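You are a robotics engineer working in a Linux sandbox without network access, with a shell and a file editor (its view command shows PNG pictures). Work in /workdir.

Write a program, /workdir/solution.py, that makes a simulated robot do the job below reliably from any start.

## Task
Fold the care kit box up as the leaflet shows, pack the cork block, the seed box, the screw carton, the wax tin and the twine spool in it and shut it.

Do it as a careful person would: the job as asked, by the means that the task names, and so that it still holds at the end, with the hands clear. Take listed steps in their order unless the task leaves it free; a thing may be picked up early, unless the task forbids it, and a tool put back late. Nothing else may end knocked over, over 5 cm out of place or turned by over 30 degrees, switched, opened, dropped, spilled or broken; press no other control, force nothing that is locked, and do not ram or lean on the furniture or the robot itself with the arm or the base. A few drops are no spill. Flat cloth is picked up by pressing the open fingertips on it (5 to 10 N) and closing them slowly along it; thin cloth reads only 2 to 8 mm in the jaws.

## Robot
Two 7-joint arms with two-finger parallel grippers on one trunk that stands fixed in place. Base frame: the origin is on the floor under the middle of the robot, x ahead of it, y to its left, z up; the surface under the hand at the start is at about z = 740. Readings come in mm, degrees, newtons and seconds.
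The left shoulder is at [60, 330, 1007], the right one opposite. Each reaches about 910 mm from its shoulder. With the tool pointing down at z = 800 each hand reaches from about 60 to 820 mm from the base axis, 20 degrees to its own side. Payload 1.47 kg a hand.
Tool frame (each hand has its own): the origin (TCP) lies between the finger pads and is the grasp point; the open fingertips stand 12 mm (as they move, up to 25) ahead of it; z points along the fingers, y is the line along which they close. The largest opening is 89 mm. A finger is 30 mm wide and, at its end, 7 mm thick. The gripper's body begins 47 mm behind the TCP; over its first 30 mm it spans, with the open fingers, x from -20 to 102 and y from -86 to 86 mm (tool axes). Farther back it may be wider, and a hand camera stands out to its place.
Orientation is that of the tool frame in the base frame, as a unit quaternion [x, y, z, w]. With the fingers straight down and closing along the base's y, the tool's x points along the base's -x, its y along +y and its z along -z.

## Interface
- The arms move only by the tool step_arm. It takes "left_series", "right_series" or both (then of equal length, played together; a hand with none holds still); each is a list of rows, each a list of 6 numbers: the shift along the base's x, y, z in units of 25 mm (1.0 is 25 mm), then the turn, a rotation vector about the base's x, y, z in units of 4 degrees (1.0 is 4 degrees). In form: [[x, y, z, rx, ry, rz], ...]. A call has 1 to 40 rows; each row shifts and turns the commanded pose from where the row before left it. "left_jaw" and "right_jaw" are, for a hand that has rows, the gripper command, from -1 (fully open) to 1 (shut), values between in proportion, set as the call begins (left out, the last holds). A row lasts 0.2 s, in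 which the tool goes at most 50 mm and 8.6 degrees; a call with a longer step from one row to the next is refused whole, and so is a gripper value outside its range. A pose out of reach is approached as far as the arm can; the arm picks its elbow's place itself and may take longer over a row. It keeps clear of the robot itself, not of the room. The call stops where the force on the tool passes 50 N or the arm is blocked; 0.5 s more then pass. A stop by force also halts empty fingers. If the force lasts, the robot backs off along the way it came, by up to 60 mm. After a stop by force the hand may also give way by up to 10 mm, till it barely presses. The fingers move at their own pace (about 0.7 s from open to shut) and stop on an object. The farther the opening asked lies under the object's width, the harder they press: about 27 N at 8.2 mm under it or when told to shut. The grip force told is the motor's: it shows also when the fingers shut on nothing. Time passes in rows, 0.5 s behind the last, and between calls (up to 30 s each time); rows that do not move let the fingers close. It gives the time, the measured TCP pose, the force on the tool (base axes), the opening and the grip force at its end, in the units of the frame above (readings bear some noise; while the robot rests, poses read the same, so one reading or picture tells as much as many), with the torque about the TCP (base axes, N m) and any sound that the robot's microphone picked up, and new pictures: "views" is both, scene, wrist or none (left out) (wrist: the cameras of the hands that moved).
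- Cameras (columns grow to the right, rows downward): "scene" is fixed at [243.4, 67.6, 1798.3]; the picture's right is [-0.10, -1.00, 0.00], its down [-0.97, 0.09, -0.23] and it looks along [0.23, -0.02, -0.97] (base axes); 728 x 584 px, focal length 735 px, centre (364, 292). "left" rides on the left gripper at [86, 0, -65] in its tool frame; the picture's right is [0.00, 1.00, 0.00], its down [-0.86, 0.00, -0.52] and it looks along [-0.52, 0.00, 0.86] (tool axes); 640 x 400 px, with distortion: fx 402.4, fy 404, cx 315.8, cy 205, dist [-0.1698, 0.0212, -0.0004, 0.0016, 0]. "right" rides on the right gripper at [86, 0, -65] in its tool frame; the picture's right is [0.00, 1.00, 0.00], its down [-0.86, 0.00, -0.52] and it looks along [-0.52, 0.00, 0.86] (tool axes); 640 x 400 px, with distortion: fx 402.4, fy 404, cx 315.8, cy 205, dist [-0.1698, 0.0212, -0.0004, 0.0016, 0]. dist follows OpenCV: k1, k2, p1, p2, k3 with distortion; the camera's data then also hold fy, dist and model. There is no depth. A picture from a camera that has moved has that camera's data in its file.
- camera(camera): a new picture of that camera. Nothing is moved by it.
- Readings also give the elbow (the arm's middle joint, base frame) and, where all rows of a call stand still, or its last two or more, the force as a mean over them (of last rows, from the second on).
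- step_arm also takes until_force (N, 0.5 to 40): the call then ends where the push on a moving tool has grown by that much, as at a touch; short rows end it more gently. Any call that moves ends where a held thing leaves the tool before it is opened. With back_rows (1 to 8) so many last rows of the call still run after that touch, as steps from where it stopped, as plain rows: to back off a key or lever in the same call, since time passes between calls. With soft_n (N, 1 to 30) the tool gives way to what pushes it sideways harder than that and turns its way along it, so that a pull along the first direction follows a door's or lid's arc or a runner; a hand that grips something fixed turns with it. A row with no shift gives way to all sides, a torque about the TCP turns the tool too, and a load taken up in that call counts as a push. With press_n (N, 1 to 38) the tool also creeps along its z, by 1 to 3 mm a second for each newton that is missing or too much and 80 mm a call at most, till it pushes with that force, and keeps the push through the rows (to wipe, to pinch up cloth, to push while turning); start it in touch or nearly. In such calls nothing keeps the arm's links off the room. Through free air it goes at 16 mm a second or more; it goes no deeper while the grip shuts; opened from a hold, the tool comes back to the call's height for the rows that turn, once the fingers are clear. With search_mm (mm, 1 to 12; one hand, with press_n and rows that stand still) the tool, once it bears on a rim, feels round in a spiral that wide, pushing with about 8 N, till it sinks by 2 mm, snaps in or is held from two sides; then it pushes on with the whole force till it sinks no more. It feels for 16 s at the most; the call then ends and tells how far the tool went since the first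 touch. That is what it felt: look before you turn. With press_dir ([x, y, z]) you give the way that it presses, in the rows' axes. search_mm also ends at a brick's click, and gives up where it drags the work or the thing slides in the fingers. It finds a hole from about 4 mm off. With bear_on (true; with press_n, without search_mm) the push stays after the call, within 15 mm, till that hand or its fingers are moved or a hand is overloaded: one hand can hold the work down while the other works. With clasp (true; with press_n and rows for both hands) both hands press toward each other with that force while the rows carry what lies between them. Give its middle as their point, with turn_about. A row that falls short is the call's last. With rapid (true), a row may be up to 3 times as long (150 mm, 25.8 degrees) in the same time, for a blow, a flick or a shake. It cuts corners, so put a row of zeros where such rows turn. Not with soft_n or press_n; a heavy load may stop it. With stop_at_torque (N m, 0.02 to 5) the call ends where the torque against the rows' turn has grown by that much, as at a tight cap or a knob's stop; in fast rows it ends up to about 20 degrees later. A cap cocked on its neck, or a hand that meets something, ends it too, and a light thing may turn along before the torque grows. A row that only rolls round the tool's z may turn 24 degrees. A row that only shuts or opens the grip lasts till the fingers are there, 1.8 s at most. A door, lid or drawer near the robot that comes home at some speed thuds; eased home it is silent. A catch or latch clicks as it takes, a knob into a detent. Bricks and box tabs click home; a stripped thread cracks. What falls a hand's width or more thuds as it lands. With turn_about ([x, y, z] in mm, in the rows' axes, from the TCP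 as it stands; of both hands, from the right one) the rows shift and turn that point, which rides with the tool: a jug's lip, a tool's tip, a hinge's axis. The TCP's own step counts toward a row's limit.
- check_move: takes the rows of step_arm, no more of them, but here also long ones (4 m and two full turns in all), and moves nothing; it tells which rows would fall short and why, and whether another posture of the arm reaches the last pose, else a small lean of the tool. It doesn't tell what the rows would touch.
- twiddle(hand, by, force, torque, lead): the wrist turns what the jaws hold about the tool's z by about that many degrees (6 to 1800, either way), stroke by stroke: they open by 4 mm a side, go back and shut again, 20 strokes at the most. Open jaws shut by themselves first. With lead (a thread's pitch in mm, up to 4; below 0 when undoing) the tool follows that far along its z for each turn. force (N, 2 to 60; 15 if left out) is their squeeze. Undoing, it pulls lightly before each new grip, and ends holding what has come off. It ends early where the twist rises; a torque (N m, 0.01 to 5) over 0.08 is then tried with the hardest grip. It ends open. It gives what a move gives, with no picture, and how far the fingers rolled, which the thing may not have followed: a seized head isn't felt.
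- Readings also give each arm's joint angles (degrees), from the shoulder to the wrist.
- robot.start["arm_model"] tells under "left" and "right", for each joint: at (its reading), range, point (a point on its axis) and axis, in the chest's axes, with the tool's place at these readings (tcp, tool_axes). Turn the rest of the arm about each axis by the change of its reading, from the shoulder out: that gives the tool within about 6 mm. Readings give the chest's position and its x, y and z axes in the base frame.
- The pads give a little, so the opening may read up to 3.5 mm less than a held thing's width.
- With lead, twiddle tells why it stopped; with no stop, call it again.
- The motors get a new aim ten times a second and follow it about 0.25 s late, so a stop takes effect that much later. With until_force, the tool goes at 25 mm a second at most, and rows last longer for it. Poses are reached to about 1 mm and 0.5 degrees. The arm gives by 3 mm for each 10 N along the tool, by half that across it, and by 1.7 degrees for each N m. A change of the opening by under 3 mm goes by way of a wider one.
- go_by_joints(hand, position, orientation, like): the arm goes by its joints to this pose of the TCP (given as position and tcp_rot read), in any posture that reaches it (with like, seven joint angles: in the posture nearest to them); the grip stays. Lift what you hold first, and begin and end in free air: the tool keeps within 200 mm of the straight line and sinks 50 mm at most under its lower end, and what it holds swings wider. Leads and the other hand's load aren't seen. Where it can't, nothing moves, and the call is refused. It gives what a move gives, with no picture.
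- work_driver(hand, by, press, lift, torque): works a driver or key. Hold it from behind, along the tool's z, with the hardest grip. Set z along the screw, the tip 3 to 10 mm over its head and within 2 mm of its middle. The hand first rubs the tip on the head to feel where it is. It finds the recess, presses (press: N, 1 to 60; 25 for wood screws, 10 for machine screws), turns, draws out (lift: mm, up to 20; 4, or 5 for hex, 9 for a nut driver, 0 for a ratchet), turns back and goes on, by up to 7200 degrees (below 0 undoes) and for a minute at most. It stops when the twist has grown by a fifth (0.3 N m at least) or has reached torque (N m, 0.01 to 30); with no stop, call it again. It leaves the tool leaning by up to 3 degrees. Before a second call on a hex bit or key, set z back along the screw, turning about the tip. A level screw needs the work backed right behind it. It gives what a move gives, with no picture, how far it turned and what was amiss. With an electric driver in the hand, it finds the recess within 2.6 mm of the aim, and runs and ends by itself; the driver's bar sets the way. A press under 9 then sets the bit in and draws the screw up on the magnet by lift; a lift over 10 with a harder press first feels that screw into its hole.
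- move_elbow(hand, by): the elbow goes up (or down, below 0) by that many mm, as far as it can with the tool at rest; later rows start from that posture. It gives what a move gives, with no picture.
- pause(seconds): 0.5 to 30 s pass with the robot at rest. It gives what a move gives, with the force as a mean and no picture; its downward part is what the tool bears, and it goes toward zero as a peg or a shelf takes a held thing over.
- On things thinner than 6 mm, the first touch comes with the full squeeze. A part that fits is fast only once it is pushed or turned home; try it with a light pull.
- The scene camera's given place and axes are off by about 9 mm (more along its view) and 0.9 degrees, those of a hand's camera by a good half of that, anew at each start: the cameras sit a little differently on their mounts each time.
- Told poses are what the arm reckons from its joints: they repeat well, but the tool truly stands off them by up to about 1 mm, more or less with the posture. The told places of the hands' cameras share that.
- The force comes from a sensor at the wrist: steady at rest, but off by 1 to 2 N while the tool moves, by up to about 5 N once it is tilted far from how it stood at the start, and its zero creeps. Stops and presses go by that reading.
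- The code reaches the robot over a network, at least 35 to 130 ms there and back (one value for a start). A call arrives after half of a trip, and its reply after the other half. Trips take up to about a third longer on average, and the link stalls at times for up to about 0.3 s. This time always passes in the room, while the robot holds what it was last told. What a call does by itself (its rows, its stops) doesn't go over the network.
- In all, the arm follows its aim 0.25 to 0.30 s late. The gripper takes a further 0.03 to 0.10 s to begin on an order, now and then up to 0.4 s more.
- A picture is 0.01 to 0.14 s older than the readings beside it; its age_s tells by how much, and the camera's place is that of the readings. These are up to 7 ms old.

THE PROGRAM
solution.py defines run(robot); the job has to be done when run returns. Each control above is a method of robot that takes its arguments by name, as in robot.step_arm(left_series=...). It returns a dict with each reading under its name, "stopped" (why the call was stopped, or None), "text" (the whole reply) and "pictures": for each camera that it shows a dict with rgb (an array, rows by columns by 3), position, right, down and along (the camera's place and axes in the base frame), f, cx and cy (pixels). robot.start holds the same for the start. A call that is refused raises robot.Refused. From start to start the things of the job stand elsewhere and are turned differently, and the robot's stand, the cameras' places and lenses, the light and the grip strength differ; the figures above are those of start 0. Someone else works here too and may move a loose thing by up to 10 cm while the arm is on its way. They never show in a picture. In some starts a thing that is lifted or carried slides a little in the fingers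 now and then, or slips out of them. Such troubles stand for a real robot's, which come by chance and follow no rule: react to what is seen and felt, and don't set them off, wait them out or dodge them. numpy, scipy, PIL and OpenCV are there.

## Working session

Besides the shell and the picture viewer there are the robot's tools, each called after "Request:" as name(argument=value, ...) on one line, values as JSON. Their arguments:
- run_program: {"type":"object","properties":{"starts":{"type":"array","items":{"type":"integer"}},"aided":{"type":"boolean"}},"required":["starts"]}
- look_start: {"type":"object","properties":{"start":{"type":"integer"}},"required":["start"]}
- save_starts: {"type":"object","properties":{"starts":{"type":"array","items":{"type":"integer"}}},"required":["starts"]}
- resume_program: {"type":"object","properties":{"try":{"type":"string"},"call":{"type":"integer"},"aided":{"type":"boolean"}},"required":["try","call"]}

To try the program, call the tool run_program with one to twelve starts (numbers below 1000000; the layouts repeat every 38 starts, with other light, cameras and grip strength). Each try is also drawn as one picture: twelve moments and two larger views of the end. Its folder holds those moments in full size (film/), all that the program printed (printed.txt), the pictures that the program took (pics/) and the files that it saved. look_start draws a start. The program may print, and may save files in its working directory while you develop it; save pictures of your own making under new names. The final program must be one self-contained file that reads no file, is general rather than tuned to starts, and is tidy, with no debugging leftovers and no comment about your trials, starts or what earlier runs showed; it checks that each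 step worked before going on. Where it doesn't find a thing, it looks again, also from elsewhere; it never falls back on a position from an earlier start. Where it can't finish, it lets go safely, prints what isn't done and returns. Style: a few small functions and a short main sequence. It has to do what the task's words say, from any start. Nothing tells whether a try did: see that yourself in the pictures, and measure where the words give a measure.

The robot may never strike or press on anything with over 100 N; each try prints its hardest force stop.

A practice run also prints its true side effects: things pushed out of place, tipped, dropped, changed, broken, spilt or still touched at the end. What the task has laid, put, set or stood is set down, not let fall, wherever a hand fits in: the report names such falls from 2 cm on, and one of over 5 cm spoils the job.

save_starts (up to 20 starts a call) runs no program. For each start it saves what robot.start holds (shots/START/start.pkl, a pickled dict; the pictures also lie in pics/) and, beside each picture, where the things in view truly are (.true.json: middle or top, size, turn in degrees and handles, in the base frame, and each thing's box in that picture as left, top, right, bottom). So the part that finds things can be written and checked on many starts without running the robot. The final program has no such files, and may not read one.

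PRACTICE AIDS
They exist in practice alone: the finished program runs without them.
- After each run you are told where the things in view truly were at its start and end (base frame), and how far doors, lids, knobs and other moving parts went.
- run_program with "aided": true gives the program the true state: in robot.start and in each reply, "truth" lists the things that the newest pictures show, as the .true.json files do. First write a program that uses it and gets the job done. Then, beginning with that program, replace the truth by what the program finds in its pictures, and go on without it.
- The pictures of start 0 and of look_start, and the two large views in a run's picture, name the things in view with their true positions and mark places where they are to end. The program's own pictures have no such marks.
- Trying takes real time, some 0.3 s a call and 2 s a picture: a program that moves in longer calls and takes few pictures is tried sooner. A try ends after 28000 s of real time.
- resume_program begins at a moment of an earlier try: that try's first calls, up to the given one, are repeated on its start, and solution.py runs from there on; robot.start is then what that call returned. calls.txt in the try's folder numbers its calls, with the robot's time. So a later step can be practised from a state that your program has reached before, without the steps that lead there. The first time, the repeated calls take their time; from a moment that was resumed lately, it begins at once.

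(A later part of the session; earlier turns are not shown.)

Request:
run_program(starts=[46,53,62,86,125,11,4,85], aided=true)

```text
start 46: the program ran to its end; ended at 293 s after 164 calls; force stops 0; side effects: none; picture: runs/077_start46/film.png
truly, at the start (base frame, mm): care kit box middle [580.0, -281.0, 741.0], turned -91.0 degrees; cork block middle [577.0, 128.0, 763.0], turned 19.0 degrees; care kit box inside top [582.0, -281.0, 743.0], turned -91.0 degrees; seed box middle [506.0, 202.0, 762.0], turned 20.0 degrees; screw carton middle [599.0, 226.0, 765.0], turned 11.0 degrees; wax tin middle [555.0, 28.0, 763.0], turned 16.0 degrees; twine spool middle [647.0, 54.0, 767.0], turned 16.0 degrees; goods board middle [577.0, 126.0, 746.0], turned 16.0 degrees; care kit box inner wall middle [435.0, -278.0, 741.0], turned to -0.0 degrees (shut 90.0, open 0.0); care kit box wall top middle [460.0, -278.0, 741.0], turned to -0.0 degrees (shut 90.0, open 0.0); care kit box front wall middle [485.0, -279.0, 741.0], turned to -0.0 degrees (shut 90.0, open 0.0); care kit box left front ear middle [486.0, -156.0, 741.0], turned to -0.0 degrees (shut 90.0, open 0.0); care kit box left side middle [584.0, -158.0, 741.0], turned to 0.0 degrees (shut 90.0, open 0.0); care kit box right front ear middle [479.0, -402.0, 741.0], turned to -0.0 degrees (shut 90.0, open 0.0); care kit box right side middle [577.0, -405.0, 741.0], turned to 0.0 degrees (shut 90.0, open 0.0); care kit box back wall middle [676.0, -284.0, 741.0], turned to -0.0 degrees (shut 90.0, open 0.0)
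truly, at the end (base frame, mm): care kit box middle [491.0, -236.0, 742.0], turned -86.0 degrees; cork block middle [577.0, 128.0, 763.0], turned 19.0 degrees; care kit box inside top [492.0, -236.0, 743.0], turned -86.0 degrees; seed box middle [506.0, 202.0, 762.0], turned 20.0 degrees; screw carton middle [599.0, 226.0, 765.0], turned 11.0 degrees; wax tin middle [555.0, 28.0, 763.0], turned 16.0 degrees; twine spool middle [647.0, 54.0, 767.0], turned 16.0 degrees; care kit box right back ear middle [570.0, -313.0, 768.0], turned to 83.4 degrees (shut 90.0, open 0.0); care kit box right side middle [498.0, -342.0, 763.0], turned to 77.4 degrees (shut 90.0, open 0.0); care kit box left side middle [483.0, -130.0, 763.0], turned to 76.6 degrees (shut 90.0, open 0.0); care kit box left back ear middle [558.0, -149.0, 768.0], turned to 83.7 degrees (shut 90.0, open 0.0); care kit box left front ear middle [415.0, -161.0, 769.0], turned to 90.3 degrees (shut 90.0, open 0.0); care kit box right front ear middle [429.0, -321.0, 768.0], turned to 96.7 degrees (shut 90.0, open 0.0); care kit box right lid wing middle [687.0, -336.0, 742.0], turned to 0.1 degrees (shut 90.0, open 0.0); care kit box back wall middle [586.0, -230.0, 742.0], turned to -0.0 degrees (shut 90.0, open 0.0); care kit box lid middle [677.0, -223.0, 742.0], turned to 0.0 degrees (shut 90.0, open 0.0)
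truly, parts that move: care kit box inner wall turns from 90 (shut) to 0 (open) degrees: -0 at the start, -0 to 57.3 on the way, 45.3 at the end; care kit box wall top turns from 90 (shut) to 0 (open) degrees: -0 at the start, -0 to 156.5 on the way, 136.5 at the end; care kit box front wall turns from 90 (shut) to 0 (open) degrees: -0 at the start, -21.8 to 52.3 on the way, -2.6 at the end; care kit box left front ear turns from 90 (shut) to 0 (open) degrees: -0 at the start, -22.1 to 148.2 on the way, 90.3 at the end; care kit box left side turns from 90 (shut) to 0 (open) degrees: 0 at the start, -0.2 to 144 on the way, 76.6 at the end; care kit box right front ear turns from 90 (shut) to 0 (open) degrees: -0 at the start, -19.3 to 149.5 on the way, 96.7 at the end; care kit box right side turns from 90 (shut) to 0 (open) degrees: 0 at the start, 0 to 143 on the way, 77.4 at the end; care kit box back wall turns from 90 (shut) to 0 (open) degrees: -0 at the start, -0.3 to 0.7 on the way, -0 at the end
The box is folded, packed and shut.

start 53: the program ran to its end; ended at 330 s after 183 calls; force stops 0; side effects: none; picture: runs/077_start53/film.png
truly, at the start (base frame, mm): care kit box middle [590.0, -150.0, 741.0], turned -113.0 degrees; cork block middle [583.0, 214.0, 763.0], turned 14.0 degrees; care kit box inside top [592.0, -150.0, 743.0], turned -113.0 degrees; seed box middle [518.0, 293.0, 762.0], turned 15.0 degrees; screw carton middle [613.0, 310.0, 765.0], turned 6.0 degrees; wax tin middle [553.0, 117.0, 763.0], turned 11.0 degrees; twine spool middle [647.0, 135.0, 767.0], turned 11.0 degrees; care kit box inner wall middle [456.0, -93.0, 741.0], turned to -0.0 degrees (shut 90.0, open 0.0); care kit box wall top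 middle [479.0, -103.0, 741.0], turned to -0.0 degrees (shut 90.0, open 0.0); care kit box front wall middle [502.0, -112.0, 741.0], turned to -0.0 degrees (shut 90.0, open 0.0); care kit box right front ear middle [452.0, -225.0, 741.0], turned to -0.0 degrees (shut 90.0, open 0.0); goods board middle [583.0, 212.0, 746.0], turned 11.0 degrees; care kit box left front ear middle [547.0, 2.0, 741.0], turned to -0.0 degrees (shut 90.0, open 0.0); care kit box right side middle [542.0, -263.0, 741.0], turned to 0.0 degrees (shut 90.0, open 0.0); care kit box left side middle [638.0, -36.0, 741.0], turned to 0.0 degrees (shut 90.0, open 0.0); care kit box back wall middle [678.0, -187.0, 741.0], turned to -0.0 degrees (shut 90.0, open 0.0)
truly, at the end (base frame, mm): care kit box middle [497.0, -141.0, 741.0], turned -89.0 degrees; cork block middle [583.0, 214.0, 763.0], turned 14.0 degrees; care kit box inside top [499.0, -141.0, 743.0], turned -89.0 degrees; seed box middle [518.0, 293.0, 762.0], turned 15.0 degrees; screw carton middle [613.0, 310.0, 765.0], turned 6.0 degrees; twine spool middle [647.0, 135.0, 767.0], turned 11.0 degrees; care kit box right back ear middle [571.0, -218.0, 763.0], turned to 84.4 degrees (shut 90.0, open 0.0); care kit box right side middle [499.0, -243.0, 763.0], turned to 88.6 degrees (shut 90.0, open 0.0); care kit box left side middle [496.0, -39.0, 763.0], turned to 88.6 degrees (shut 90.0, open 0.0); care kit box left front ear middle [426.0, -67.0, 764.0], turned to 89.5 degrees (shut 90.0, open 0.0); care kit box left back ear middle [569.0, -63.0, 763.0], turned to 86.2 degrees (shut 90.0, open 0.0); care kit box right front ear middle [427.0, -217.0, 764.0], turned to 89.5 degrees (shut 90.0, open 0.0); care kit box right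 lid wing middle [688.0, -252.0, 742.0], turned to 0.1 degrees (shut 90.0, open 0.0); care kit box back wall middle [593.0, -140.0, 741.0], turned to -0.0 degrees (shut 90.0, open 0.0); care kit box wall top middle [426.0, -142.0, 785.0], turned to 81.1 degrees (shut 90.0, open 0.0); care kit box inner wall middle [430.0, -142.0, 764.0], turned to 97.8 degrees (shut 90.0, open 0.0)
truly, parts that move: care kit box inner wall turns from 90 (shut) to 0 (open) degrees: -0 at the start, -0.5 to 108.7 on the way, 97.8 at the end; care kit box wall top turns from 90 (shut) to 0 (open) degrees: -0 at the start, -1 to 122.5 on the way, 81.1 at the end; care kit box front wall turns from 90 (shut) to 0 (open) degrees: -0 at the start, -2.1 to 90 on the way, 89.4 at the end; care kit box right front ear turns from 90 (shut) to 0 (open) degrees: -0 at the start, -24.3 to 144.5 on the way, 89.5 at the end; care kit box left front ear turns from 90 (shut) to 0 (open) degrees: -0 at the start, -18.4 to 150.8 on the way, 89.5 at the end; care kit box right side turns from 90 (shut) to 0 (open) degrees: 0 at the start, 0 to 144.8 on the way, 88.6 at the end; care kit box left side turns from 90 (shut) to 0 (open) degrees: 0 at the start, -0.1 to 142.6 on the way, 88.6 at the end; care kit box back wall turns from 90 (shut) to 0 (open) degrees: -0 at the start, -0 to 0.4 on the way, -0 at the end
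The box is folded, packed and shut.

start 62: the program ran to its end; ended at 368 s after 208 calls; force stops 1, the hardest at 50 N; side effects: none; picture: runs/077_start62/film.png
truly, at the start (base frame, mm): care kit box middle [581.0, -248.0, 741.0], turned -78.0 degrees; cork block middle [561.0, 90.0, 763.0], turned 9.0 degrees; care kit box inside top [582.0, -248.0, 743.0], turned -78.0 degrees; seed box middle [504.0, 175.0, 762.0], turned 10.0 degrees; screw carton middle [599.0, 183.0, 765.0], turned 1.0 degrees; wax tin middle [522.0, -4.0, 763.0], turned 6.0 degrees; twine spool middle [618.0, 6.0, 767.0], turned 6.0 degrees; care kit box front wall middle [487.0, -268.0, 741.0], turned to -0.0 degrees (shut 90.0, open 0.0); care kit box wall top middle [463.0, -273.0, 741.0], turned to -0.0 degrees (shut 90.0, open 0.0); care kit box inner wall middle [439.0, -278.0, 741.0], turned to -0.0 degrees (shut 90.0, open 0.0); care kit box right side middle [606.0, -369.0, 741.0], turned to 0.0 degrees (shut 90.0, open 0.0); care kit box right front ear middle [510.0, -389.0, 741.0], turned to -0.0 degrees (shut 90.0, open 0.0); care kit box back wall middle [674.0, -229.0, 741.0], turned to -0.0 degrees (shut 90.0, open 0.0); care kit box left side middle [555.0, -128.0, 741.0], turned to 0.0 degrees (shut 90.0, open 0.0); care kit box left front ear middle [460.0, -148.0, 741.0], turned to -0.0 degrees (shut 90.0, open 0.0); care kit box right back ear middle [699.0, -349.0, 741.0], turned to 0.0 degrees (shut 90.0, open 0.0)
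truly, at the end (base frame, mm): care kit box middle [507.0, -237.0, 742.0], turned -75.0 degrees; cork block middle [561.0, 90.0, 763.0], turned 9.0 degrees; care kit box inside top [508.0, -237.0, 743.0], turned -75.0 degrees; seed box middle [504.0, 175.0, 762.0], turned 10.0 degrees; screw carton middle [599.0, 183.0, 765.0], turned 1.0 degrees; wax tin middle [522.0, -4.0, 763.0], turned 6.0 degrees; twine spool middle [618.0, 6.0, 767.0], turned 6.0 degrees; care kit box left back ear middle [558.0, -140.0, 767.0], turned to 82.7 degrees (shut 90.0, open 0.0); care kit box right side middle [533.0, -339.0, 763.0], turned to 80.1 degrees (shut 90.0, open 0.0); care kit box left side middle [480.0, -136.0, 763.0], turned to 80.1 degrees (shut 90.0, open 0.0); care kit box right back ear middle [598.0, -298.0, 767.0], turned to 83.2 degrees (shut 90.0, open 0.0); care kit box inner wall middle [413.0, -262.0, 798.0], turned to 63.8 degrees (shut 90.0, open 0.0); care kit box left front ear middle [415.0, -180.0, 767.0], turned to 82.4 degrees (shut 90.0, open 0.0); care kit box right front ear middle [455.0, -332.0, 767.0], turned to 82.6 degrees (shut 90.0, open 0.0); care kit box back wall middle [599.0, -213.0, 742.0], turned to -0.2 degrees (shut 90.0, open 0.0); care kit box wall top middle [405.0, -264.0, 777.0], turned to 3.8 degrees (shut 90.0, open 0.0)
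truly, parts that move: care kit box front wall turns from 90 (shut) to 0 (open) degrees: -0 at the start, -0.1 to 90.7 on the way, 48.7 at the end; care kit box wall top turns from 90 (shut) to 0 (open) degrees: -0 at the start, -0.9 to 10.3 on the way, 3.8 at the end; care kit box inner wall turns from 90 (shut) to 0 (open) degrees: -0 at the start, -0 to 119.8 on the way, 63.8 at the end; care kit box right side turns from 90 (shut) to 0 (open) degrees: 0 at the start, 0 to 142.8 on the way, 80.1 at the end; care kit box right front ear turns from 90 (shut) to 0 (open) degrees: -0 at the start, -18.8 to 149.1 on the way, 82.6 at the end; care kit box back wall turns from 90 (shut) to 0 (open) degrees: -0 at the start, -0.2 to 1.8 on the way, -0.2 at the end; care kit box left side turns from 90 (shut) to 0 (open) degrees: 0 at the start, -0.1 to 144.3 on the way, 80.1 at the end; care kit box left front ear turns from 90 (shut) to 0 (open) degrees: -0 at the start, -23 to 149 on the way, 82.4 at the end
Stopped: the box has been moved. Not done: locking the front wall; squaring the left back ear; squaring the right back ear; folding the right wing; folding the flap; folding the left wing; raising the back wall; packing the cork block; packing the seed box; packing the screw carton; packing the wax tin; packing the twine spool; shutting the lid.

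start 86: the program ran to its end; ended at 357 s after 193 calls; force stops 0; side effects: none; picture: runs/077_start86/film.png
truly, at the start (base frame, mm): care kit box middle [533.0, -159.0, 741.0], turned -76.0 degrees; cork block middle [538.0, 192.0, 763.0], turned 22.0 degrees; care kit box inside top [534.0, -158.0, 743.0], turned -76.0 degrees; seed box middle [463.0, 261.0, 762.0], turned 23.0 degrees; screw carton middle [555.0, 291.0, 765.0], turned 14.0 degrees; wax tin middle [522.0, 91.0, 763.0], turned 19.0 degrees; twine spool middle [613.0, 122.0, 767.0], turned 19.0 degrees; care kit box front wall middle [440.0, -183.0, 741.0], turned to -0.0 degrees (shut 90.0, open 0.0); care kit box wall top middle [416.0, -189.0, 741.0], turned to -0.0 degrees (shut 90.0, open 0.0); care kit box inner wall middle [392.0, -195.0, 741.0], turned to -0.0 degrees (shut 90.0, open 0.0); care kit box left front ear middle [407.0, -64.0, 741.0], turned to -0.0 degrees (shut 90.0, open 0.0); care kit box left side middle [502.0, -40.0, 741.0], turned to 0.0 degrees (shut 90.0, open 0.0); goods board middle [539.0, 190.0, 746.0], turned 19.0 degrees; care kit box right front ear middle [468.0, -302.0, 741.0], turned to -0.0 degrees (shut 90.0, open 0.0); care kit box back wall middle [625.0, -135.0, 741.0], turned to -0.0 degrees (shut 90.0, open 0.0); care kit box right side middle [563.0, -278.0, 741.0], turned to 0.0 degrees (shut 90.0, open 0.0)
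truly, at the end (base frame, mm): care kit box middle [476.0, -149.0, 741.0], turned -85.0 degrees; cork block middle [538.0, 192.0, 763.0], turned 22.0 degrees; care kit box inside top [478.0, -149.0, 743.0], turned -85.0 degrees; seed box middle [463.0, 261.0, 762.0], turned 23.0 degrees; screw carton middle [555.0, 291.0, 765.0], turned 14.0 degrees; wax tin middle [522.0, 91.0, 763.0], turned 19.0 degrees; twine spool middle [613.0, 122.0, 767.0], turned 19.0 degrees; care kit box left back ear middle [542.0, -61.0, 767.0], turned to 83.6 degrees (shut 90.0, open 0.0); care kit box right side middle [485.0, -255.0, 763.0], turned to 78.4 degrees (shut 90.0, open 0.0); care kit box left side middle [467.0, -44.0, 763.0], turned to 78.3 degrees (shut 90.0, open 0.0); care kit box right front ear middle [410.0, -235.0, 768.0], turned to 83.7 degrees (shut 90.0, open 0.0); care kit box right back ear middle [556.0, -224.0, 767.0], turned to 85.6 degrees (shut 90.0, open 0.0); care kit box left front ear middle [395.0, -76.0, 768.0], turned to 81.5 degrees (shut 90.0, open 0.0); care kit box back wall middle [572.0, -141.0, 742.0], turned to 0.1 degrees (shut 90.0, open 0.0); care kit box inner wall middle [353.0, -160.0, 792.0], turned to 1.4 degrees (shut 90.0, open 0.0); care kit box wall top middle [369.0, -158.0, 774.0], turned to 1.4 degrees (shut 90.0, open 0.0)
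truly, parts that move: care kit box front wall turns from 90 (shut) to 0 (open) degrees: -0 at the start, -0.3 to 91.7 on the way, 44.6 at the end; care kit box wall top turns from 90 (shut) to 0 (open) degrees: -0 at the start, -1.3 to 10.7 on the way, 1.4 at the end; care kit box inner wall turns from 90 (shut) to 0 (open) degrees: -0 at the start, -0.6 to 9.3 on the way, 1.4 at the end; care kit box left front ear turns from 90 (shut) to 0 (open) degrees: -0 at the start, -25.1 to 146.7 on the way, 81.5 at the end; care kit box left side turns from 90 (shut) to 0 (open) degrees: 0 at the start, -0.1 to 145.1 on the way, 78.3 at the end; care kit box right front ear turns from 90 (shut) to 0 (open) degrees: -0 at the start, -18.6 to 150.6 on the way, 83.7 at the end; care kit box back wall turns from 90 (shut) to 0 (open) degrees: -0 at the start, -0 to 0.4 on the way, 0.1 at the end; care kit box right side turns from 90 (shut) to 0 (open) degrees: 0 at the start, 0 to 142.7 on the way, 78.4 at the end
Stopped: the wall's top doesn't crease. Not done: creasing the front wall; locking the front wall; squaring the left back ear; squaring the right back ear; folding the right wing; folding the flap; folding the left wing; raising the back wall; packing the cork block; packing the seed box; packing the screw carton; packing the wax tin; packing the twine spool; shutting the lid.

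start 125: the program ran to its end; ended at 366 s after 206 calls; force stops 0; side effects: none; picture: runs/077_start125/film.png
truly, at the start (base frame, mm): care kit box middle [580.0, -138.0, 741.0], turned -131.0 degrees; cork block middle [524.0, 199.0, 763.0], turned -161.0 degrees; care kit box inside top [582.0, -139.0, 743.0], turned -131.0 degrees; seed box middle [595.0, 125.0, 762.0], turned -160.0 degrees; screw carton middle [502.0, 101.0, 765.0], turned -169.0 degrees; wax tin middle [545.0, 298.0, 763.0], turned -164.0 degrees; twine spool middle [453.0, 272.0, 767.0], turned -164.0 degrees; care kit box right front ear middle [426.0, -166.0, 741.0], turned to -0.0 degrees (shut 90.0, open 0.0); care kit box right side middle [500.0, -231.0, 741.0], turned to 0.0 degrees (shut 90.0, open 0.0); care kit box front wall middle [508.0, -75.0, 741.0], turned to -0.0 degrees (shut 90.0, open 0.0); care kit box wall top middle [489.0, -59.0, 741.0], turned to -0.0 degrees (shut 90.0, open 0.0); care kit box inner wall middle [471.0, -43.0, 741.0], turned to 0.0 degrees (shut 90.0, open 0.0); goods board middle [523.0, 200.0, 746.0], turned -164.0 degrees; care kit box right back ear middle [572.0, -293.0, 741.0], turned to 0.0 degrees (shut 90.0, open 0.0); care kit box back wall middle [653.0, -200.0, 741.0], turned to -0.0 degrees (shut 90.0, open 0.0); care kit box left front ear middle [587.0, 19.0, 741.0], turned to -0.0 degrees (shut 90.0, open 0.0)
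truly, at the end (base frame, mm): care kit box middle [474.0, -143.0, 741.0], turned -90.0 degrees; cork block middle [524.0, 199.0, 763.0], turned -161.0 degrees; care kit box inside top [476.0, -143.0, 743.0], turned -90.0 degrees; seed box middle [595.0, 125.0, 762.0], turned -160.0 degrees; screw carton middle [502.0, 101.0, 765.0], turned -169.0 degrees; wax tin middle [545.0, 298.0, 763.0], turned -164.0 degrees; twine spool middle [453.0, 272.0, 767.0], turned -164.0 degrees; care kit box left back ear middle [547.0, -60.0, 768.0], turned to 83.3 degrees (shut 90.0, open 0.0); care kit box right side middle [475.0, -249.0, 763.0], turned to 79.0 degrees (shut 90.0, open 0.0); care kit box left side middle [473.0, -37.0, 763.0], turned to 77.6 degrees (shut 90.0, open 0.0); care kit box right front ear middle [401.0, -223.0, 768.0], turned to 83.9 degrees (shut 90.0, open 0.0); care kit box right back ear middle [548.0, -224.0, 767.0], turned to 83.7 degrees (shut 90.0, open 0.0); care kit box left front ear middle [398.0, -64.0, 768.0], turned to 80.4 degrees (shut 90.0, open 0.0); care kit box back wall middle [570.0, -142.0, 742.0], turned to 0.1 degrees (shut 90.0, open 0.0); care kit box inner wall middle [350.0, -144.0, 792.0], turned to 1.4 degrees (shut 90.0, open 0.0); care kit box wall top middle [367.0, -144.0, 774.0], turned to 1.4 degrees (shut 90.0, open 0.0)
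truly, parts that move: care kit box right front ear turns from 90 (shut) to 0 (open) degrees: -0 at the start, -19.6 to 151 on the way, 83.9 at the end; care kit box right side turns from 90 (shut) to 0 (open) degrees: 0 at the start, 0 to 143.1 on the way, 79 at the end; care kit box front wall turns from 90 (shut) to 0 (open) degrees: -0 at the start, -0.2 to 90.6 on the way, 44.4 at the end; care kit box wall top turns from 90 (shut) to 0 (open) degrees: -0 at the start, -1.4 to 10.6 on the way, 1.4 at the end; care kit box inner wall turns from 90 (shut) to 0 (open) degrees: 0 at the start, -0.7 to 9.3 on the way, 1.4 at the end; care kit box right back ear turns from 90 (shut) to 0 (open) degrees: 0 at the start, -19.6 to 150.7 on the way, 83.7 at the end; care kit box back wall turns from 90 (shut) to 0 (open) degrees: -0 at the start, -0 to 0.3 on the way, 0.1 at the end; care kit box left front ear turns from 90 (shut) to 0 (open) degrees: -0 at the start, -22 to 145 on the way, 80.4 at the end
Stopped: the wall's top doesn't crease. Not done: creasing the front wall; locking the front wall; squaring the left back ear; squaring the right back ear; folding the right wing; folding the flap; folding the left wing; raising the back wall; packing the cork block; packing the seed box; packing the screw carton; packing the wax tin; packing the twine spool; shutting the lid.

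start 11: the program ran to its end; ended at 383 s after 236 calls; force stops 2, the hardest at 72 N; side effects: kit front is still touched; kit inner is still touched; kit left side is still touched; picture: runs/077_start11/film.png
truly, at the start (base frame, mm): care kit box middle [580.0, -138.0, 741.0], turned -131.0 degrees; cork block middle [524.0, 199.0, 763.0], turned -161.0 degrees; care kit box inside top [582.0, -139.0, 743.0], turned -131.0 degrees; seed box middle [595.0, 125.0, 762.0], turned -160.0 degrees; screw carton middle [502.0, 101.0, 765.0], turned -169.0 degrees; wax tin middle [545.0, 298.0, 763.0], turned -164.0 degrees; twine spool middle [453.0, 272.0, 767.0], turned -164.0 degrees; care kit box right front ear middle [426.0, -166.0, 741.0], turned to -0.0 degrees (shut 90.0, open 0.0); care kit box wall top middle [489.0, -59.0, 741.0], turned to -0.0 degrees (shut 90.0, open 0.0); care kit box front wall middle [508.0, -75.0, 741.0], turned to -0.0 degrees (shut 90.0, open 0.0); care kit box inner wall middle [471.0, -43.0, 741.0], turned to 0.0 degrees (shut 90.0, open 0.0); goods board middle [523.0, 200.0, 746.0], turned -164.0 degrees; care kit box right side middle [500.0, -231.0, 741.0], turned to 0.0 degrees (shut 90.0, open 0.0); care kit box left front ear middle [587.0, 19.0, 741.0], turned to -0.0 degrees (shut 90.0, open 0.0); care kit box right back ear middle [572.0, -293.0, 741.0], turned to 0.0 degrees (shut 90.0, open 0.0); care kit box back wall middle [653.0, -200.0, 741.0], turned to -0.0 degrees (shut 90.0, open 0.0)
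truly, at the end (base frame, mm): care kit box middle [584.0, -190.0, 901.0], turned -89.0 degrees; cork block middle [524.0, 199.0, 763.0], turned -161.0 degrees; care kit box inside top [586.0, -190.0, 902.0], turned -89.0 degrees; seed box middle [595.0, 125.0, 762.0], turned -160.0 degrees; screw carton middle [502.0, 101.0, 765.0], turned -169.0 degrees; wax tin middle [545.0, 298.0, 763.0], turned -164.0 degrees; twine spool middle [453.0, 272.0, 767.0], turned -164.0 degrees; care kit box left front ear middle [522.0, -118.0, 948.0], turned to 89.5 degrees (shut 90.0, open 0.0); care kit box right front ear middle [524.0, -269.0, 939.0], turned to 89.5 degrees (shut 90.0, open 0.0); care kit box wall top middle [529.0, -195.0, 966.0], turned to 43.6 degrees (shut 90.0, open 0.0); care kit box inner wall middle [533.0, -194.0, 946.0], turned to 117.1 degrees (shut 90.0, open 0.0); care kit box left side middle [589.0, -89.0, 928.0], turned to 87.1 degrees (shut 90.0, open 0.0); care kit box front wall middle [520.0, -194.0, 944.0], turned to 89.5 degrees (shut 90.0, open 0.0); care kit box right side middle [592.0, -294.0, 916.0], turned to 87.2 degrees (shut 90.0, open 0.0); care kit box left back ear middle [659.0, -111.0, 906.0], turned to 86.2 degrees (shut 90.0, open 0.0); care kit box right back ear middle [663.0, -267.0, 896.0], turned to 82.2 degrees (shut 90.0, open 0.0)
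truly, parts that move: care kit box right front ear turns from 90 (shut) to 0 (open) degrees: -0 at the start, -23.3 to 147.4 on the way, 89.5 at the end; care kit box wall top turns from 90 (shut) to 0 (open) degrees: -0 at the start, -0.1 to 58.7 on the way, 43.6 at the end; care kit box front wall turns from 90 (shut) to 0 (open) degrees: -0 at the start, -0.1 to 90.7 on the way, 89.5 at the end; care kit box inner wall turns from 90 (shut) to 0 (open) degrees: 0 at the start, 0 to 131.7 on the way, 117.1 at the end; care kit box right side turns from 90 (shut) to 0 (open) degrees: 0 at the start, 0 to 144.4 on the way, 87.2 at the end; care kit box left front ear turns from 90 (shut) to 0 (open) degrees: -0 at the start, -17.7 to 148.3 on the way, 89.5 at the end; care kit box right back ear turns from 90 (shut) to 0 (open) degrees: 0 at the start, -23.3 to 150.2 on the way, 82.2 at the end; care kit box back wall turns from 90 (shut) to 0 (open) degrees: -0 at the start, -2.6 to 1.6 on the way, -0.8 at the end
Stopped: stopped in row 3 (left hand): the force on the tool passed its limit at 56 N (the readings are from after the stop); the commanded pose is now the measured one. Not done: locking the front wall; squaring the left back ear; squaring the right back ear; folding the right wing; folding the flap; folding the left wing; raising the back wall; packing the cork block; packing the seed box; packing the screw carton; packing the wax tin; packing the twine spool; shutting the lid.

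start 4: the program ran to its end; ended at 380 s after 212 calls; force stops 0; side effects: none; picture: runs/077_start4/film.png
truly, at the start (base frame, mm): care kit box middle [501.0, -241.0, 741.0], turned -85.0 degrees; cork block middle [542.0, 221.0, 763.0], turned -90.0 degrees; care kit box inside top [503.0, -241.0, 743.0], turned -85.0 degrees; seed box middle [634.0, 265.0, 762.0], turned -89.0 degrees; screw carton middle [628.0, 170.0, 765.0], turned -98.0 degrees; wax tin middle [454.0, 273.0, 763.0], turned -93.0 degrees; twine spool middle [450.0, 178.0, 767.0], turned -93.0 degrees; goods board middle [540.0, 222.0, 746.0], turned -93.0 degrees; care kit box left front ear middle [392.0, -128.0, 741.0], turned to -0.0 degrees (shut 90.0, open 0.0); care kit box front wall middle [406.0, -250.0, 741.0], turned to -0.0 degrees (shut 90.0, open 0.0); care kit box left side middle [490.0, -118.0, 741.0], turned to 0.0 degrees (shut 90.0, open 0.0); care kit box wall top middle [381.0, -252.0, 741.0], turned to -0.0 degrees (shut 90.0, open 0.0); care kit box inner wall middle [357.0, -254.0, 741.0], turned to -0.0 degrees (shut 90.0, open 0.0); care kit box left back ear middle [584.0, -109.0, 741.0], turned to 0.0 degrees (shut 90.0, open 0.0); care kit box back wall middle [597.0, -232.0, 741.0], turned to -0.0 degrees (shut 90.0, open 0.0); care kit box right front ear middle [415.0, -372.0, 741.0], turned to -0.0 degrees (shut 90.0, open 0.0)
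truly, at the end (base frame, mm): care kit box middle [475.0, -153.0, 741.0], turned -86.0 degrees; cork block middle [542.0, 221.0, 763.0], turned -90.0 degrees; care kit box inside top [477.0, -153.0, 743.0], turned -86.0 degrees; seed box middle [634.0, 265.0, 762.0], turned -89.0 degrees; screw carton middle [628.0, 170.0, 765.0], turned -98.0 degrees; wax tin middle [454.0, 273.0, 763.0], turned -93.0 degrees; care kit box left back ear middle [543.0, -66.0, 767.0], turned to 82.9 degrees (shut 90.0, open 0.0); care kit box right side middle [482.0, -258.0, 763.0], turned to 78.9 degrees (shut 90.0, open 0.0); care kit box left side middle [467.0, -48.0, 763.0], turned to 79.0 degrees (shut 90.0, open 0.0); care kit box right front ear middle [406.0, -237.0, 768.0], turned to 82.6 degrees (shut 90.0, open 0.0); care kit box right back ear middle [554.0, -230.0, 767.0], turned to 83.2 degrees (shut 90.0, open 0.0); care kit box left front ear middle [395.0, -79.0, 768.0], turned to 83.0 degrees (shut 90.0, open 0.0); care kit box back wall middle [570.0, -146.0, 742.0], turned to 0.0 degrees (shut 90.0, open 0.0); care kit box inner wall middle [352.0, -162.0, 793.0], turned to 1.4 degrees (shut 90.0, open 0.0); care kit box wall top middle [368.0, -161.0, 775.0], turned to 1.4 degrees (shut 90.0, open 0.0); care kit box front wall middle [386.0, -159.0, 757.0], turned to 45.5 degrees (shut 90.0, open 0.0)
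truly, parts that move: care kit box left front ear turns from 90 (shut) to 0 (open) degrees: -0 at the start, -24 to 149.1 on the way, 83 at the end; care kit box front wall turns from 90 (shut) to 0 (open) degrees: -0 at the start, -0.3 to 91.8 on the way, 45.5 at the end; care kit box left side turns from 90 (shut) to 0 (open) degrees: 0 at the start, -0.2 to 144.7 on the way, 79 at the end; care kit box wall top turns from 90 (shut) to 0 (open) degrees: -0 at the start, -1.3 to 10.9 on the way, 1.4 at the end; care kit box inner wall turns from 90 (shut) to 0 (open) degrees: -0 at the start, -0.6 to 9.7 on the way, 1.4 at the end; care kit box left back ear turns from 90 (shut) to 0 (open) degrees: 0 at the start, -24 to 149.4 on the way, 82.9 at the end; care kit box back wall turns from 90 (shut) to 0 (open) degrees: -0 at the start, -0.1 to 0.4 on the way, 0 at the end; care kit box right front ear turns from 90 (shut) to 0 (open) degrees: -0 at the start, -24.6 to 148.8 on the way, 82.6 at the end
Stopped: the wall's top doesn't crease. Not done: creasing the front wall; locking the front wall; squaring the left back ear; squaring the right back ear; folding the right wing; folding the flap; folding the left wing; raising the back wall; packing the cork block; packing the seed box; packing the screw carton; packing the wax tin; packing the twine spool; shutting the lid.

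start 85: the program ran to its end; ended at 289 s after 174 calls; force stops 0; side effects: none; picture: runs/077_start85/film.png
truly, at the start (base frame, mm): care kit box middle [617.0, -219.0, 741.0], turned -110.0 degrees; cork block middle [610.0, 144.0, 763.0], turned -98.0 degrees; care kit box inside top [618.0, -219.0, 743.0], turned -110.0 degrees; seed box middle [707.0, 174.0, 762.0], turned -97.0 degrees; screw carton middle [687.0, 80.0, 765.0], turned -106.0 degrees; wax tin middle [530.0, 207.0, 763.0], turned -101.0 degrees; twine spool middle [513.0, 113.0, 767.0], turned -101.0 degrees; care kit box inner wall middle [480.0, -169.0, 741.0], turned to 0.0 degrees (shut 90.0, open 0.0); care kit box wall top middle [503.0, -178.0, 741.0], turned to -0.0 degrees (shut 90.0, open 0.0); care kit box front wall middle [527.0, -186.0, 741.0], turned to -0.0 degrees (shut 90.0, open 0.0); care kit box left front ear middle [567.0, -70.0, 741.0], turned to -0.0 degrees (shut 90.0, open 0.0); goods board middle [608.0, 144.0, 746.0], turned -101.0 degrees; care kit box right front ear middle [483.0, -301.0, 741.0], turned to -0.0 degrees (shut 90.0, open 0.0); care kit box left side middle [659.0, -103.0, 741.0], turned to 0.0 degrees (shut 90.0, open 0.0); care kit box right side middle [575.0, -335.0, 741.0], turned to 0.0 degrees (shut 90.0, open 0.0); care kit box back wall middle [707.0, -252.0, 741.0], turned to -0.0 degrees (shut 90.0, open 0.0)
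truly, at the end (base frame, mm): care kit box middle [499.0, -147.0, 741.0], turned -86.0 degrees; cork block middle [610.0, 144.0, 763.0], turned -98.0 degrees; care kit box inside top [501.0, -147.0, 743.0], turned -86.0 degrees; seed box middle [707.0, 174.0, 762.0], turned -97.0 degrees; screw carton middle [687.0, 80.0, 765.0], turned -106.0 degrees; wax tin middle [530.0, 207.0, 763.0], turned -101.0 degrees; care kit box right back ear middle [578.0, -219.0, 764.0], turned to 84.2 degrees (shut 90.0, open 0.0); care kit box right side middle [507.0, -248.0, 763.0], turned to 88.3 degrees (shut 90.0, open 0.0); care kit box left side middle [491.0, -45.0, 763.0], turned to 88.4 degrees (shut 90.0, open 0.0); care kit box left back ear middle [567.0, -63.0, 764.0], turned to 83.2 degrees (shut 90.0, open 0.0); care kit box left front ear middle [423.0, -77.0, 764.0], turned to 89.5 degrees (shut 90.0, open 0.0); care kit box right front ear middle [434.0, -227.0, 764.0], turned to 89.5 degrees (shut 90.0, open 0.0); care kit box right lid wing middle [696.0, -245.0, 742.0], turned to 0.1 degrees (shut 90.0, open 0.0); care kit box back wall middle [595.0, -139.0, 741.0], turned to 0.0 degrees (shut 90.0, open 0.0); care kit box wall top middle [428.0, -152.0, 785.0], turned to 75.1 degrees (shut 90.0, open 0.0); goods board middle [608.0, 144.0, 746.0], turned -101.0 degrees
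truly, parts that move: care kit box inner wall turns from 90 (shut) to 0 (open) degrees: 0 at the start, 0 to 108.6 on the way, 103.7 at the end; care kit box wall top turns from 90 (shut) to 0 (open) degrees: -0 at the start, -0 to 97.8 on the way, 75.1 at the end; care kit box front wall turns from 90 (shut) to 0 (open) degrees: -0 at the start, -0.1 to 90 on the way, 89.5 at the end; care kit box left front ear turns from 90 (shut) to 0 (open) degrees: -0 at the start, -18.9 to 148.8 on the way, 89.5 at the end; care kit box right front ear turns from 90 (shut) to 0 (open) degrees: -0 at the start, -22.3 to 146.1 on the way, 89.5 at the end; care kit box left side turns from 90 (shut) to 0 (open) degrees: 0 at the start, -0.3 to 142.8 on the way, 88.4 at the end; care kit box right side turns from 90 (shut) to 0 (open) degrees: 0 at the start, 0 to 144 on the way, 88.3 at the end; care kit box back wall turns from 90 (shut) to 0 (open) degrees: -0 at the start, -0.1 to 0.4 on the way, 0 at the end
The box is folded, packed and shut.
```

```bash
cd /workdir; cat > my/cr.sh <<'E'
#!/bin/bash
# crease log: cr.sh RUN START FROM TO LINES
sed -n "/==== step $3/,/==== step $4/p" runs/$1_start$2/log.txt | grep -vE "let_go|ease_off|recognise|locate<confirm<pin R| pin<[a-z_<]* L|bear_on|locate<[a-z_<]* R" | sed -E 's/ (lbe|ls|lfe|rs|rbe|rfe)=[0-9]+//g; s/crease_front_wall/cfw/g; s/<lock_front_wall//; s/ g0.0//; s/look<locate<[a-z_]* PIC right//; s/pry_up<//g; s/ t[0-9]+//; s/ +/ /g' | cut -c1-120 | head -${5:-60}
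E
chmod +x my/cr.sh; for s in 86 46; do echo "### $s"; my/cr.sh 077 $s 6 8 46; done; echo '### 62';  my/cr.sh 077 62 6 8 40
```

```text
### 86
==== step 6 creasing the front wall after call 114 t 192.3 12:37:14
118 box 473.0 -146.0 3.0
122 box 473.0 -146.0 3.0
 shows True 17/17
123 cfw R [-184.9 -25.6 95.4] F[-1. 0.3 0.1]
DROPPED crease crease steep -> 
124 cfw R [-183.4 -25.3 17.9] F[-0.6 0.6 0.1]
125 cfw R [-184.5 -24.8 -6.6] F[-0.6 0. 0.5]
126 press<pry_up R [-149.4 -25.7 59.6] F[-3.9 -0.6 0.9]
127 cfw R [-90.4 -24.5 33. ] F[-3.9 0.8 1. ]
128 cfw R [-138.7 -24.6 89.6] F[-0.6 0.4 0.4]
130 box 475.0 -147.0 3.0 fw=43
 shows False 1/5
TROUBLE Trouble("the wall's top doesn't crease") cfw
136 box 474.0 -146.0 3.0 fw=43
140 box 474.0 -147.0 3.0 fw=43
 shows False 1/17
141 cfw R [-92.7 -25.3 110.1] F[-0.6 0.2 0.2]
142 cfw R [-117.3 -24.6 2.5] F[-4.5 -0.2 8.1]
143 cfw R [-183.9 -26.1 93.8] F[-0.2 0.9 0.2]
144 cfw R [-183.7 -25. 24.9] F[-0.1 0.6 0.2]
145 cfw R [-183.3 -24.9 -1.5] F[-0.2 0.5 0.4]
146 press<pry_up R [-159.4 -24.5 35.7] F[-1.8 0.4 0.3]
147 cfw R [-91.7 -24.8 32.6] F[-4.2 0.4 2.4]
148 cfw R [-139.1 -25. 90.1] F[-0.3 0.3 0.1]
150 box 475.0 -148.0 4.0 fw=46
 shows False 1/5
TROUBLE Trouble("the wall's top doesn't crease") cfw
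156 box 475.0 -148.0 4.0 fw=45
160 box 475.0 -148.0 4.0 fw=45
 shows False 0/17
161 cfw R [-91.3 -26.2 110.2] F[-0.2 0. 0.2]
162 cfw R [-117.5 -24.2 2.8] F[-3.6 0. 6.4]
163 cfw R [-183.7 -24.4 94.2] F[-0.1 0.2 0.5]
164 cfw R [-183.3 -25.4 24.3] F[-0.2 0.3 0.7]
165 cfw R [-183.9 -24.4 -1.8] F[0. 0.3 0.2]
166 press<pry_up R [-158.5 -24.5 35.3] F[-1.3 0.4 0.8]
167 cfw R [-91.5 -25.3 32.8] F[-3.8 1.3 2.9]
168 cfw R [-139. -24.9 90. ] F[-0.1 0.3 0.2]
170 box 476.0 -149.0 4.0 fw=45
 shows False 1/5
TROUBLE Trouble("the wall's top doesn't crease") cfw
176 box 475.0 -148.0 4.0 fw=45
180 box 475.0 -148.0 4.0 fw=45
 shows False 0/17
181 cfw R [-92. -24.8 109.5] F[0.2 0.6 0.4]
### 46
==== step 6 creasing the front wall after call 114 t 202.1 12:37:49
118 box 489.0 -235.0 1.0
122 box 489.0 -235.0 1.0
 shows True 17/17
123 cfw R [-184.6 -24.6 96.2] F[ 0.1 -0. -0.2]
DROPPED crease crease slip -> 
124 cfw R [-183.8 -24.7 18.7] F[-0.3 0.5 -0.1]
125 cfw R [-183.9 -24.8 -7.5] F[ 0. 0.2 -0.4]
126 press<pry_up R [-162.8 -25.4 51.9] F[-2.9 -1. -1.3]
127 cfw R [-90.3 -24.4 34.2] F[-2.9 -0.2 1.6]
128 cfw R [-139. -25. 89.] F[-0.5 0.1 -0.2]
130 box 489.0 -236.0 1.0 fw=9 wt=68
 shows True 5/5
 shows False 2/17
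==== step 7 locking the front wall after call 130 t 234.1 12:38:49
134 box 489.0 -236.0 1.0 fw=9 iw=2 wt=68
138 box 488.0 -236.0 1.0 fw=9 wt=68 iw=2
139 raise_front_wall R [-102.8 -54. 1.4] F[-0.4 0.4 -0.1] g88.9
140 raise_front_wall R [-92.7 -54.2 -1.5] F[-1.6 -0.7 2. ] g64.0
 shows True 5/5
141 press<raise_front_wall R [-68.5 -55.6 26.6] F[-8.9 -2.1 2.2] g66.5
142 raise_front_wall R [-59.3 -55.2 32.6] F[-11.7 -5.4 10.2] g67.5
143 raise_front_wall R [-47.2 -52.5 5.9] F[-12.7 -1.9 14.4] g68.2
144 raise_front_wall R [-44.5 -52.8 -1.1] F[-13.3 1.5 16. ] g67.2
147 locate<roll_inner_wall L [ 58.4 128.6 141.1] F[-0.3 0.4 -0.1]
148 look<locate<roll_inner_wall PIC left box 498.0 -234.0 5.0 iw=25 fw=-13 wt=155
149 locate<roll_inner_wall L [ 59.6 129.5 206.4] F[0.1 0.2 0. ]
150 look<locate<roll_inner_wall PIC left box 498.0 -234.0 5.0 iw=25 fw=-13 wt=155
151 roll_inner_wall L [-67. 100.3 100. ] F[0.1 0.4 0.1] g49.7
152 roll_inner_wall L [-67.5 76.6 72.1] F[-0.1 0.4 -0.1] g49.7
153 roll_inner_wall L [-70.1 76.8 1.7] F[-0.8 1.5 2.3] g50.0
154 roll_inner_wall L [-67.5 76.2 4.2] F[-2.7 1. 3.5] g26.2
155 roll_inner_wall L [-66.5 75.8 7.3] F[-4.8 2.7 8.3] g3.8
157 pinch_tabs_home R [-65.7 -52.3 7.2] F[-3.6 4.2 7. ] g25.9
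158 pinch_tabs_home L [-67.6 75. 7.2] F[ 2.9 -4.2 3.2] g2.8 R [-67.6 -53.8 6.3] F[-4.9 4.8 12.9] g2.8
159 pinch_tabs_home L [-68. 75.1 7.3] F[ 5.2 -7.2 5.8] g2.8 R [-67.6 -53.7 6.2] F[-2.9 5. 17. ] g2.8
160 pinch_tabs_home L [-68.8 75.2 7.4] F[-0.1 0.2 0. ] g34.6 R [-68.1 -53.6 7.3] F[-0.1 0.1 -0.1] g34.6
161 rise<pinch_tabs_home L [-72.2 79.5 58.7] F[-0.2 0.3 -0.1] g34.6 R [-71. -56.4 57.1] F[ 0. 0.1 -0.3] g34.6
162 lock_front_wall L [ -0.7 189.4 146.1] F[-0.1 0. -0.1] g34.6 R [ 60.5 -129.8 146. ] F[ 0.4 -0. 0. ] g34.6
164 look<locate PIC right box 491.0 -236.0 4.0
 shows True 8/14
### 62
==== step 6 creasing the front wall after call 115 t 205.7 12:37:28
119 box 492.0 -252.0 2.0
123 box 492.0 -252.0 2.0
 shows True 17/17
124 cfw R [-183.7 -25.8 96.1] F[ 0.3 -0.5 0.1]
DROPPED crease crease low -> 
125 cfw R [-183.9 -24.2 17.6] F[ 0.4 -0.1 0.2]
126 cfw R [-183.6 -25.8 -6.4] F[ 0.2 -0.3 0.2]
127 press<pry_up R [-176.3 -26.8 9.2] F[-9.9 -4.8 0.3]
128 cfw R [-83.2 -23. 36.3] F[-0.5 -1. 2.8]
129 cfw R [-139.6 -24.9 89.3] F[ 0.2 -0.5 -0.1]
131 box 506.0 -249.0 7.0 fw=3
 shows True 5/5
 shows False 5/17
==== step 7 locking the front wall after call 131 t 237.5 12:38:31
135 box 501.0 -254.0 7.0 fw=3
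139 box 501.0 -254.0 7.0 fw=3
140 raise_front_wall R [-101.9 -54.1 1.3] F[ 0.5 -0.3 -0.1] g89.0
141 raise_front_wall R [-92.4 -54.4 -1.4] F[-2.1 -1. 3. ] g64.3
 shows True 5/5
142 press<raise_front_wall R [-75.9 -55.7 26.5] F[-9.8 -3.4 3.5] g66.6
143 raise_front_wall R [-58.1 -55.1 36.9] F[-14.7 -5.4 22.1] g69.4
144 raise_front_wall R [-45.2 -51.5 -0.1] F[-10.4 -0.9 13.1] g67.5
145 raise_front_wall R [-42.2 -51.8 -3.2] F[-3.8 2.3 4.9] g65.6
148 locate<roll_inner_wall L [ 59. 129.7 141.7] F[-0.2 0. -0.4]
149 look<locate<roll_inner_wall PIC left box 503.0 -254.0 8.0 fw=83 iw=73 wt=5
150 roll_inner_wall L [-65.7 100.5 100.4] F[-0.1 0.1 -0.1] g49.6
151 roll_inner_wall L [-67.3 77.7 73.5] F[-0.2 0. -0.3] g49.6
152 roll_inner_wall L [-63.3 76. 44.3] F[-1.1 -0.2 2.2] g49.9 R [-43.2 -51.3 -4.1] F[-4. 2.3 21.4] g67.2 !! stopped in r
153 roll_inner_wall L [-65. 76.6 37.7] F[-0.1 -0.1 1.8] g49.9 R [-43.1 -51.2 -4.1] F[-3.6 2.5 21.6] g67.2 !! stopped in 
154 roll_inner_wall L [-66.4 76.4 33.3] F[-0. 0.6 2.4] g49.9 R [-43.2 -51.3 -4.1] F[-4.1 2.5 22.1] g67.2 !! stopped in r
155 roll_inner_wall L [-67.8 76.4 30.4] F[ 0.8 -0.8 1.9] g49.9 R [-43.3 -51.4 -4.2] F[-4.2 2.3 21.9] g67.2 !! stopped in
TROUBLE Trouble('stopped in row 4 (right hand): the held thing left the tool; the commanded pose is now the measured one
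161 box 531.0 -251.0 9.0 iw=64 fw=49 wt=4
TROUBLE Trouble('the box has been moved') confirm<pin<raise_front_wall
164 slide_blank<place_blank L [198. 114.8 18.7] F[-0.4 -0.1 -0.6] R [ 197.3 -114.5 18.2] F[-0. -0.7 -0.6] g0.0
165 slide_blank<place_blank L [198. 114. 6.7] F[ 0.6 -0.2 1.5] R [ 198.6 -113.6 6.3] F[ 0.3 -0.6 -0.2] g0.0
166 slide_blank<place_blank L [199.1 113.1 5.8] F[-2.6 1.6 9.8] R [ 200.3 -114.3 2.9] F[-4.6 0.4 12.5] g0.0
167 slide_blank<place_blank L [199.6 113. 5.7] F[-5.8 4.8 14.1] R [ 200.5 -114.4 2.9] F[-5. 0.3 13.6] g0.0
168 slide_blank<place_blank L [195.5 109.2 5.6] F[ 3.8 4.5 12.8] R [ 186.1 -117.9 2.8] F[ 5.9 1.4 13.1] g0.0
```

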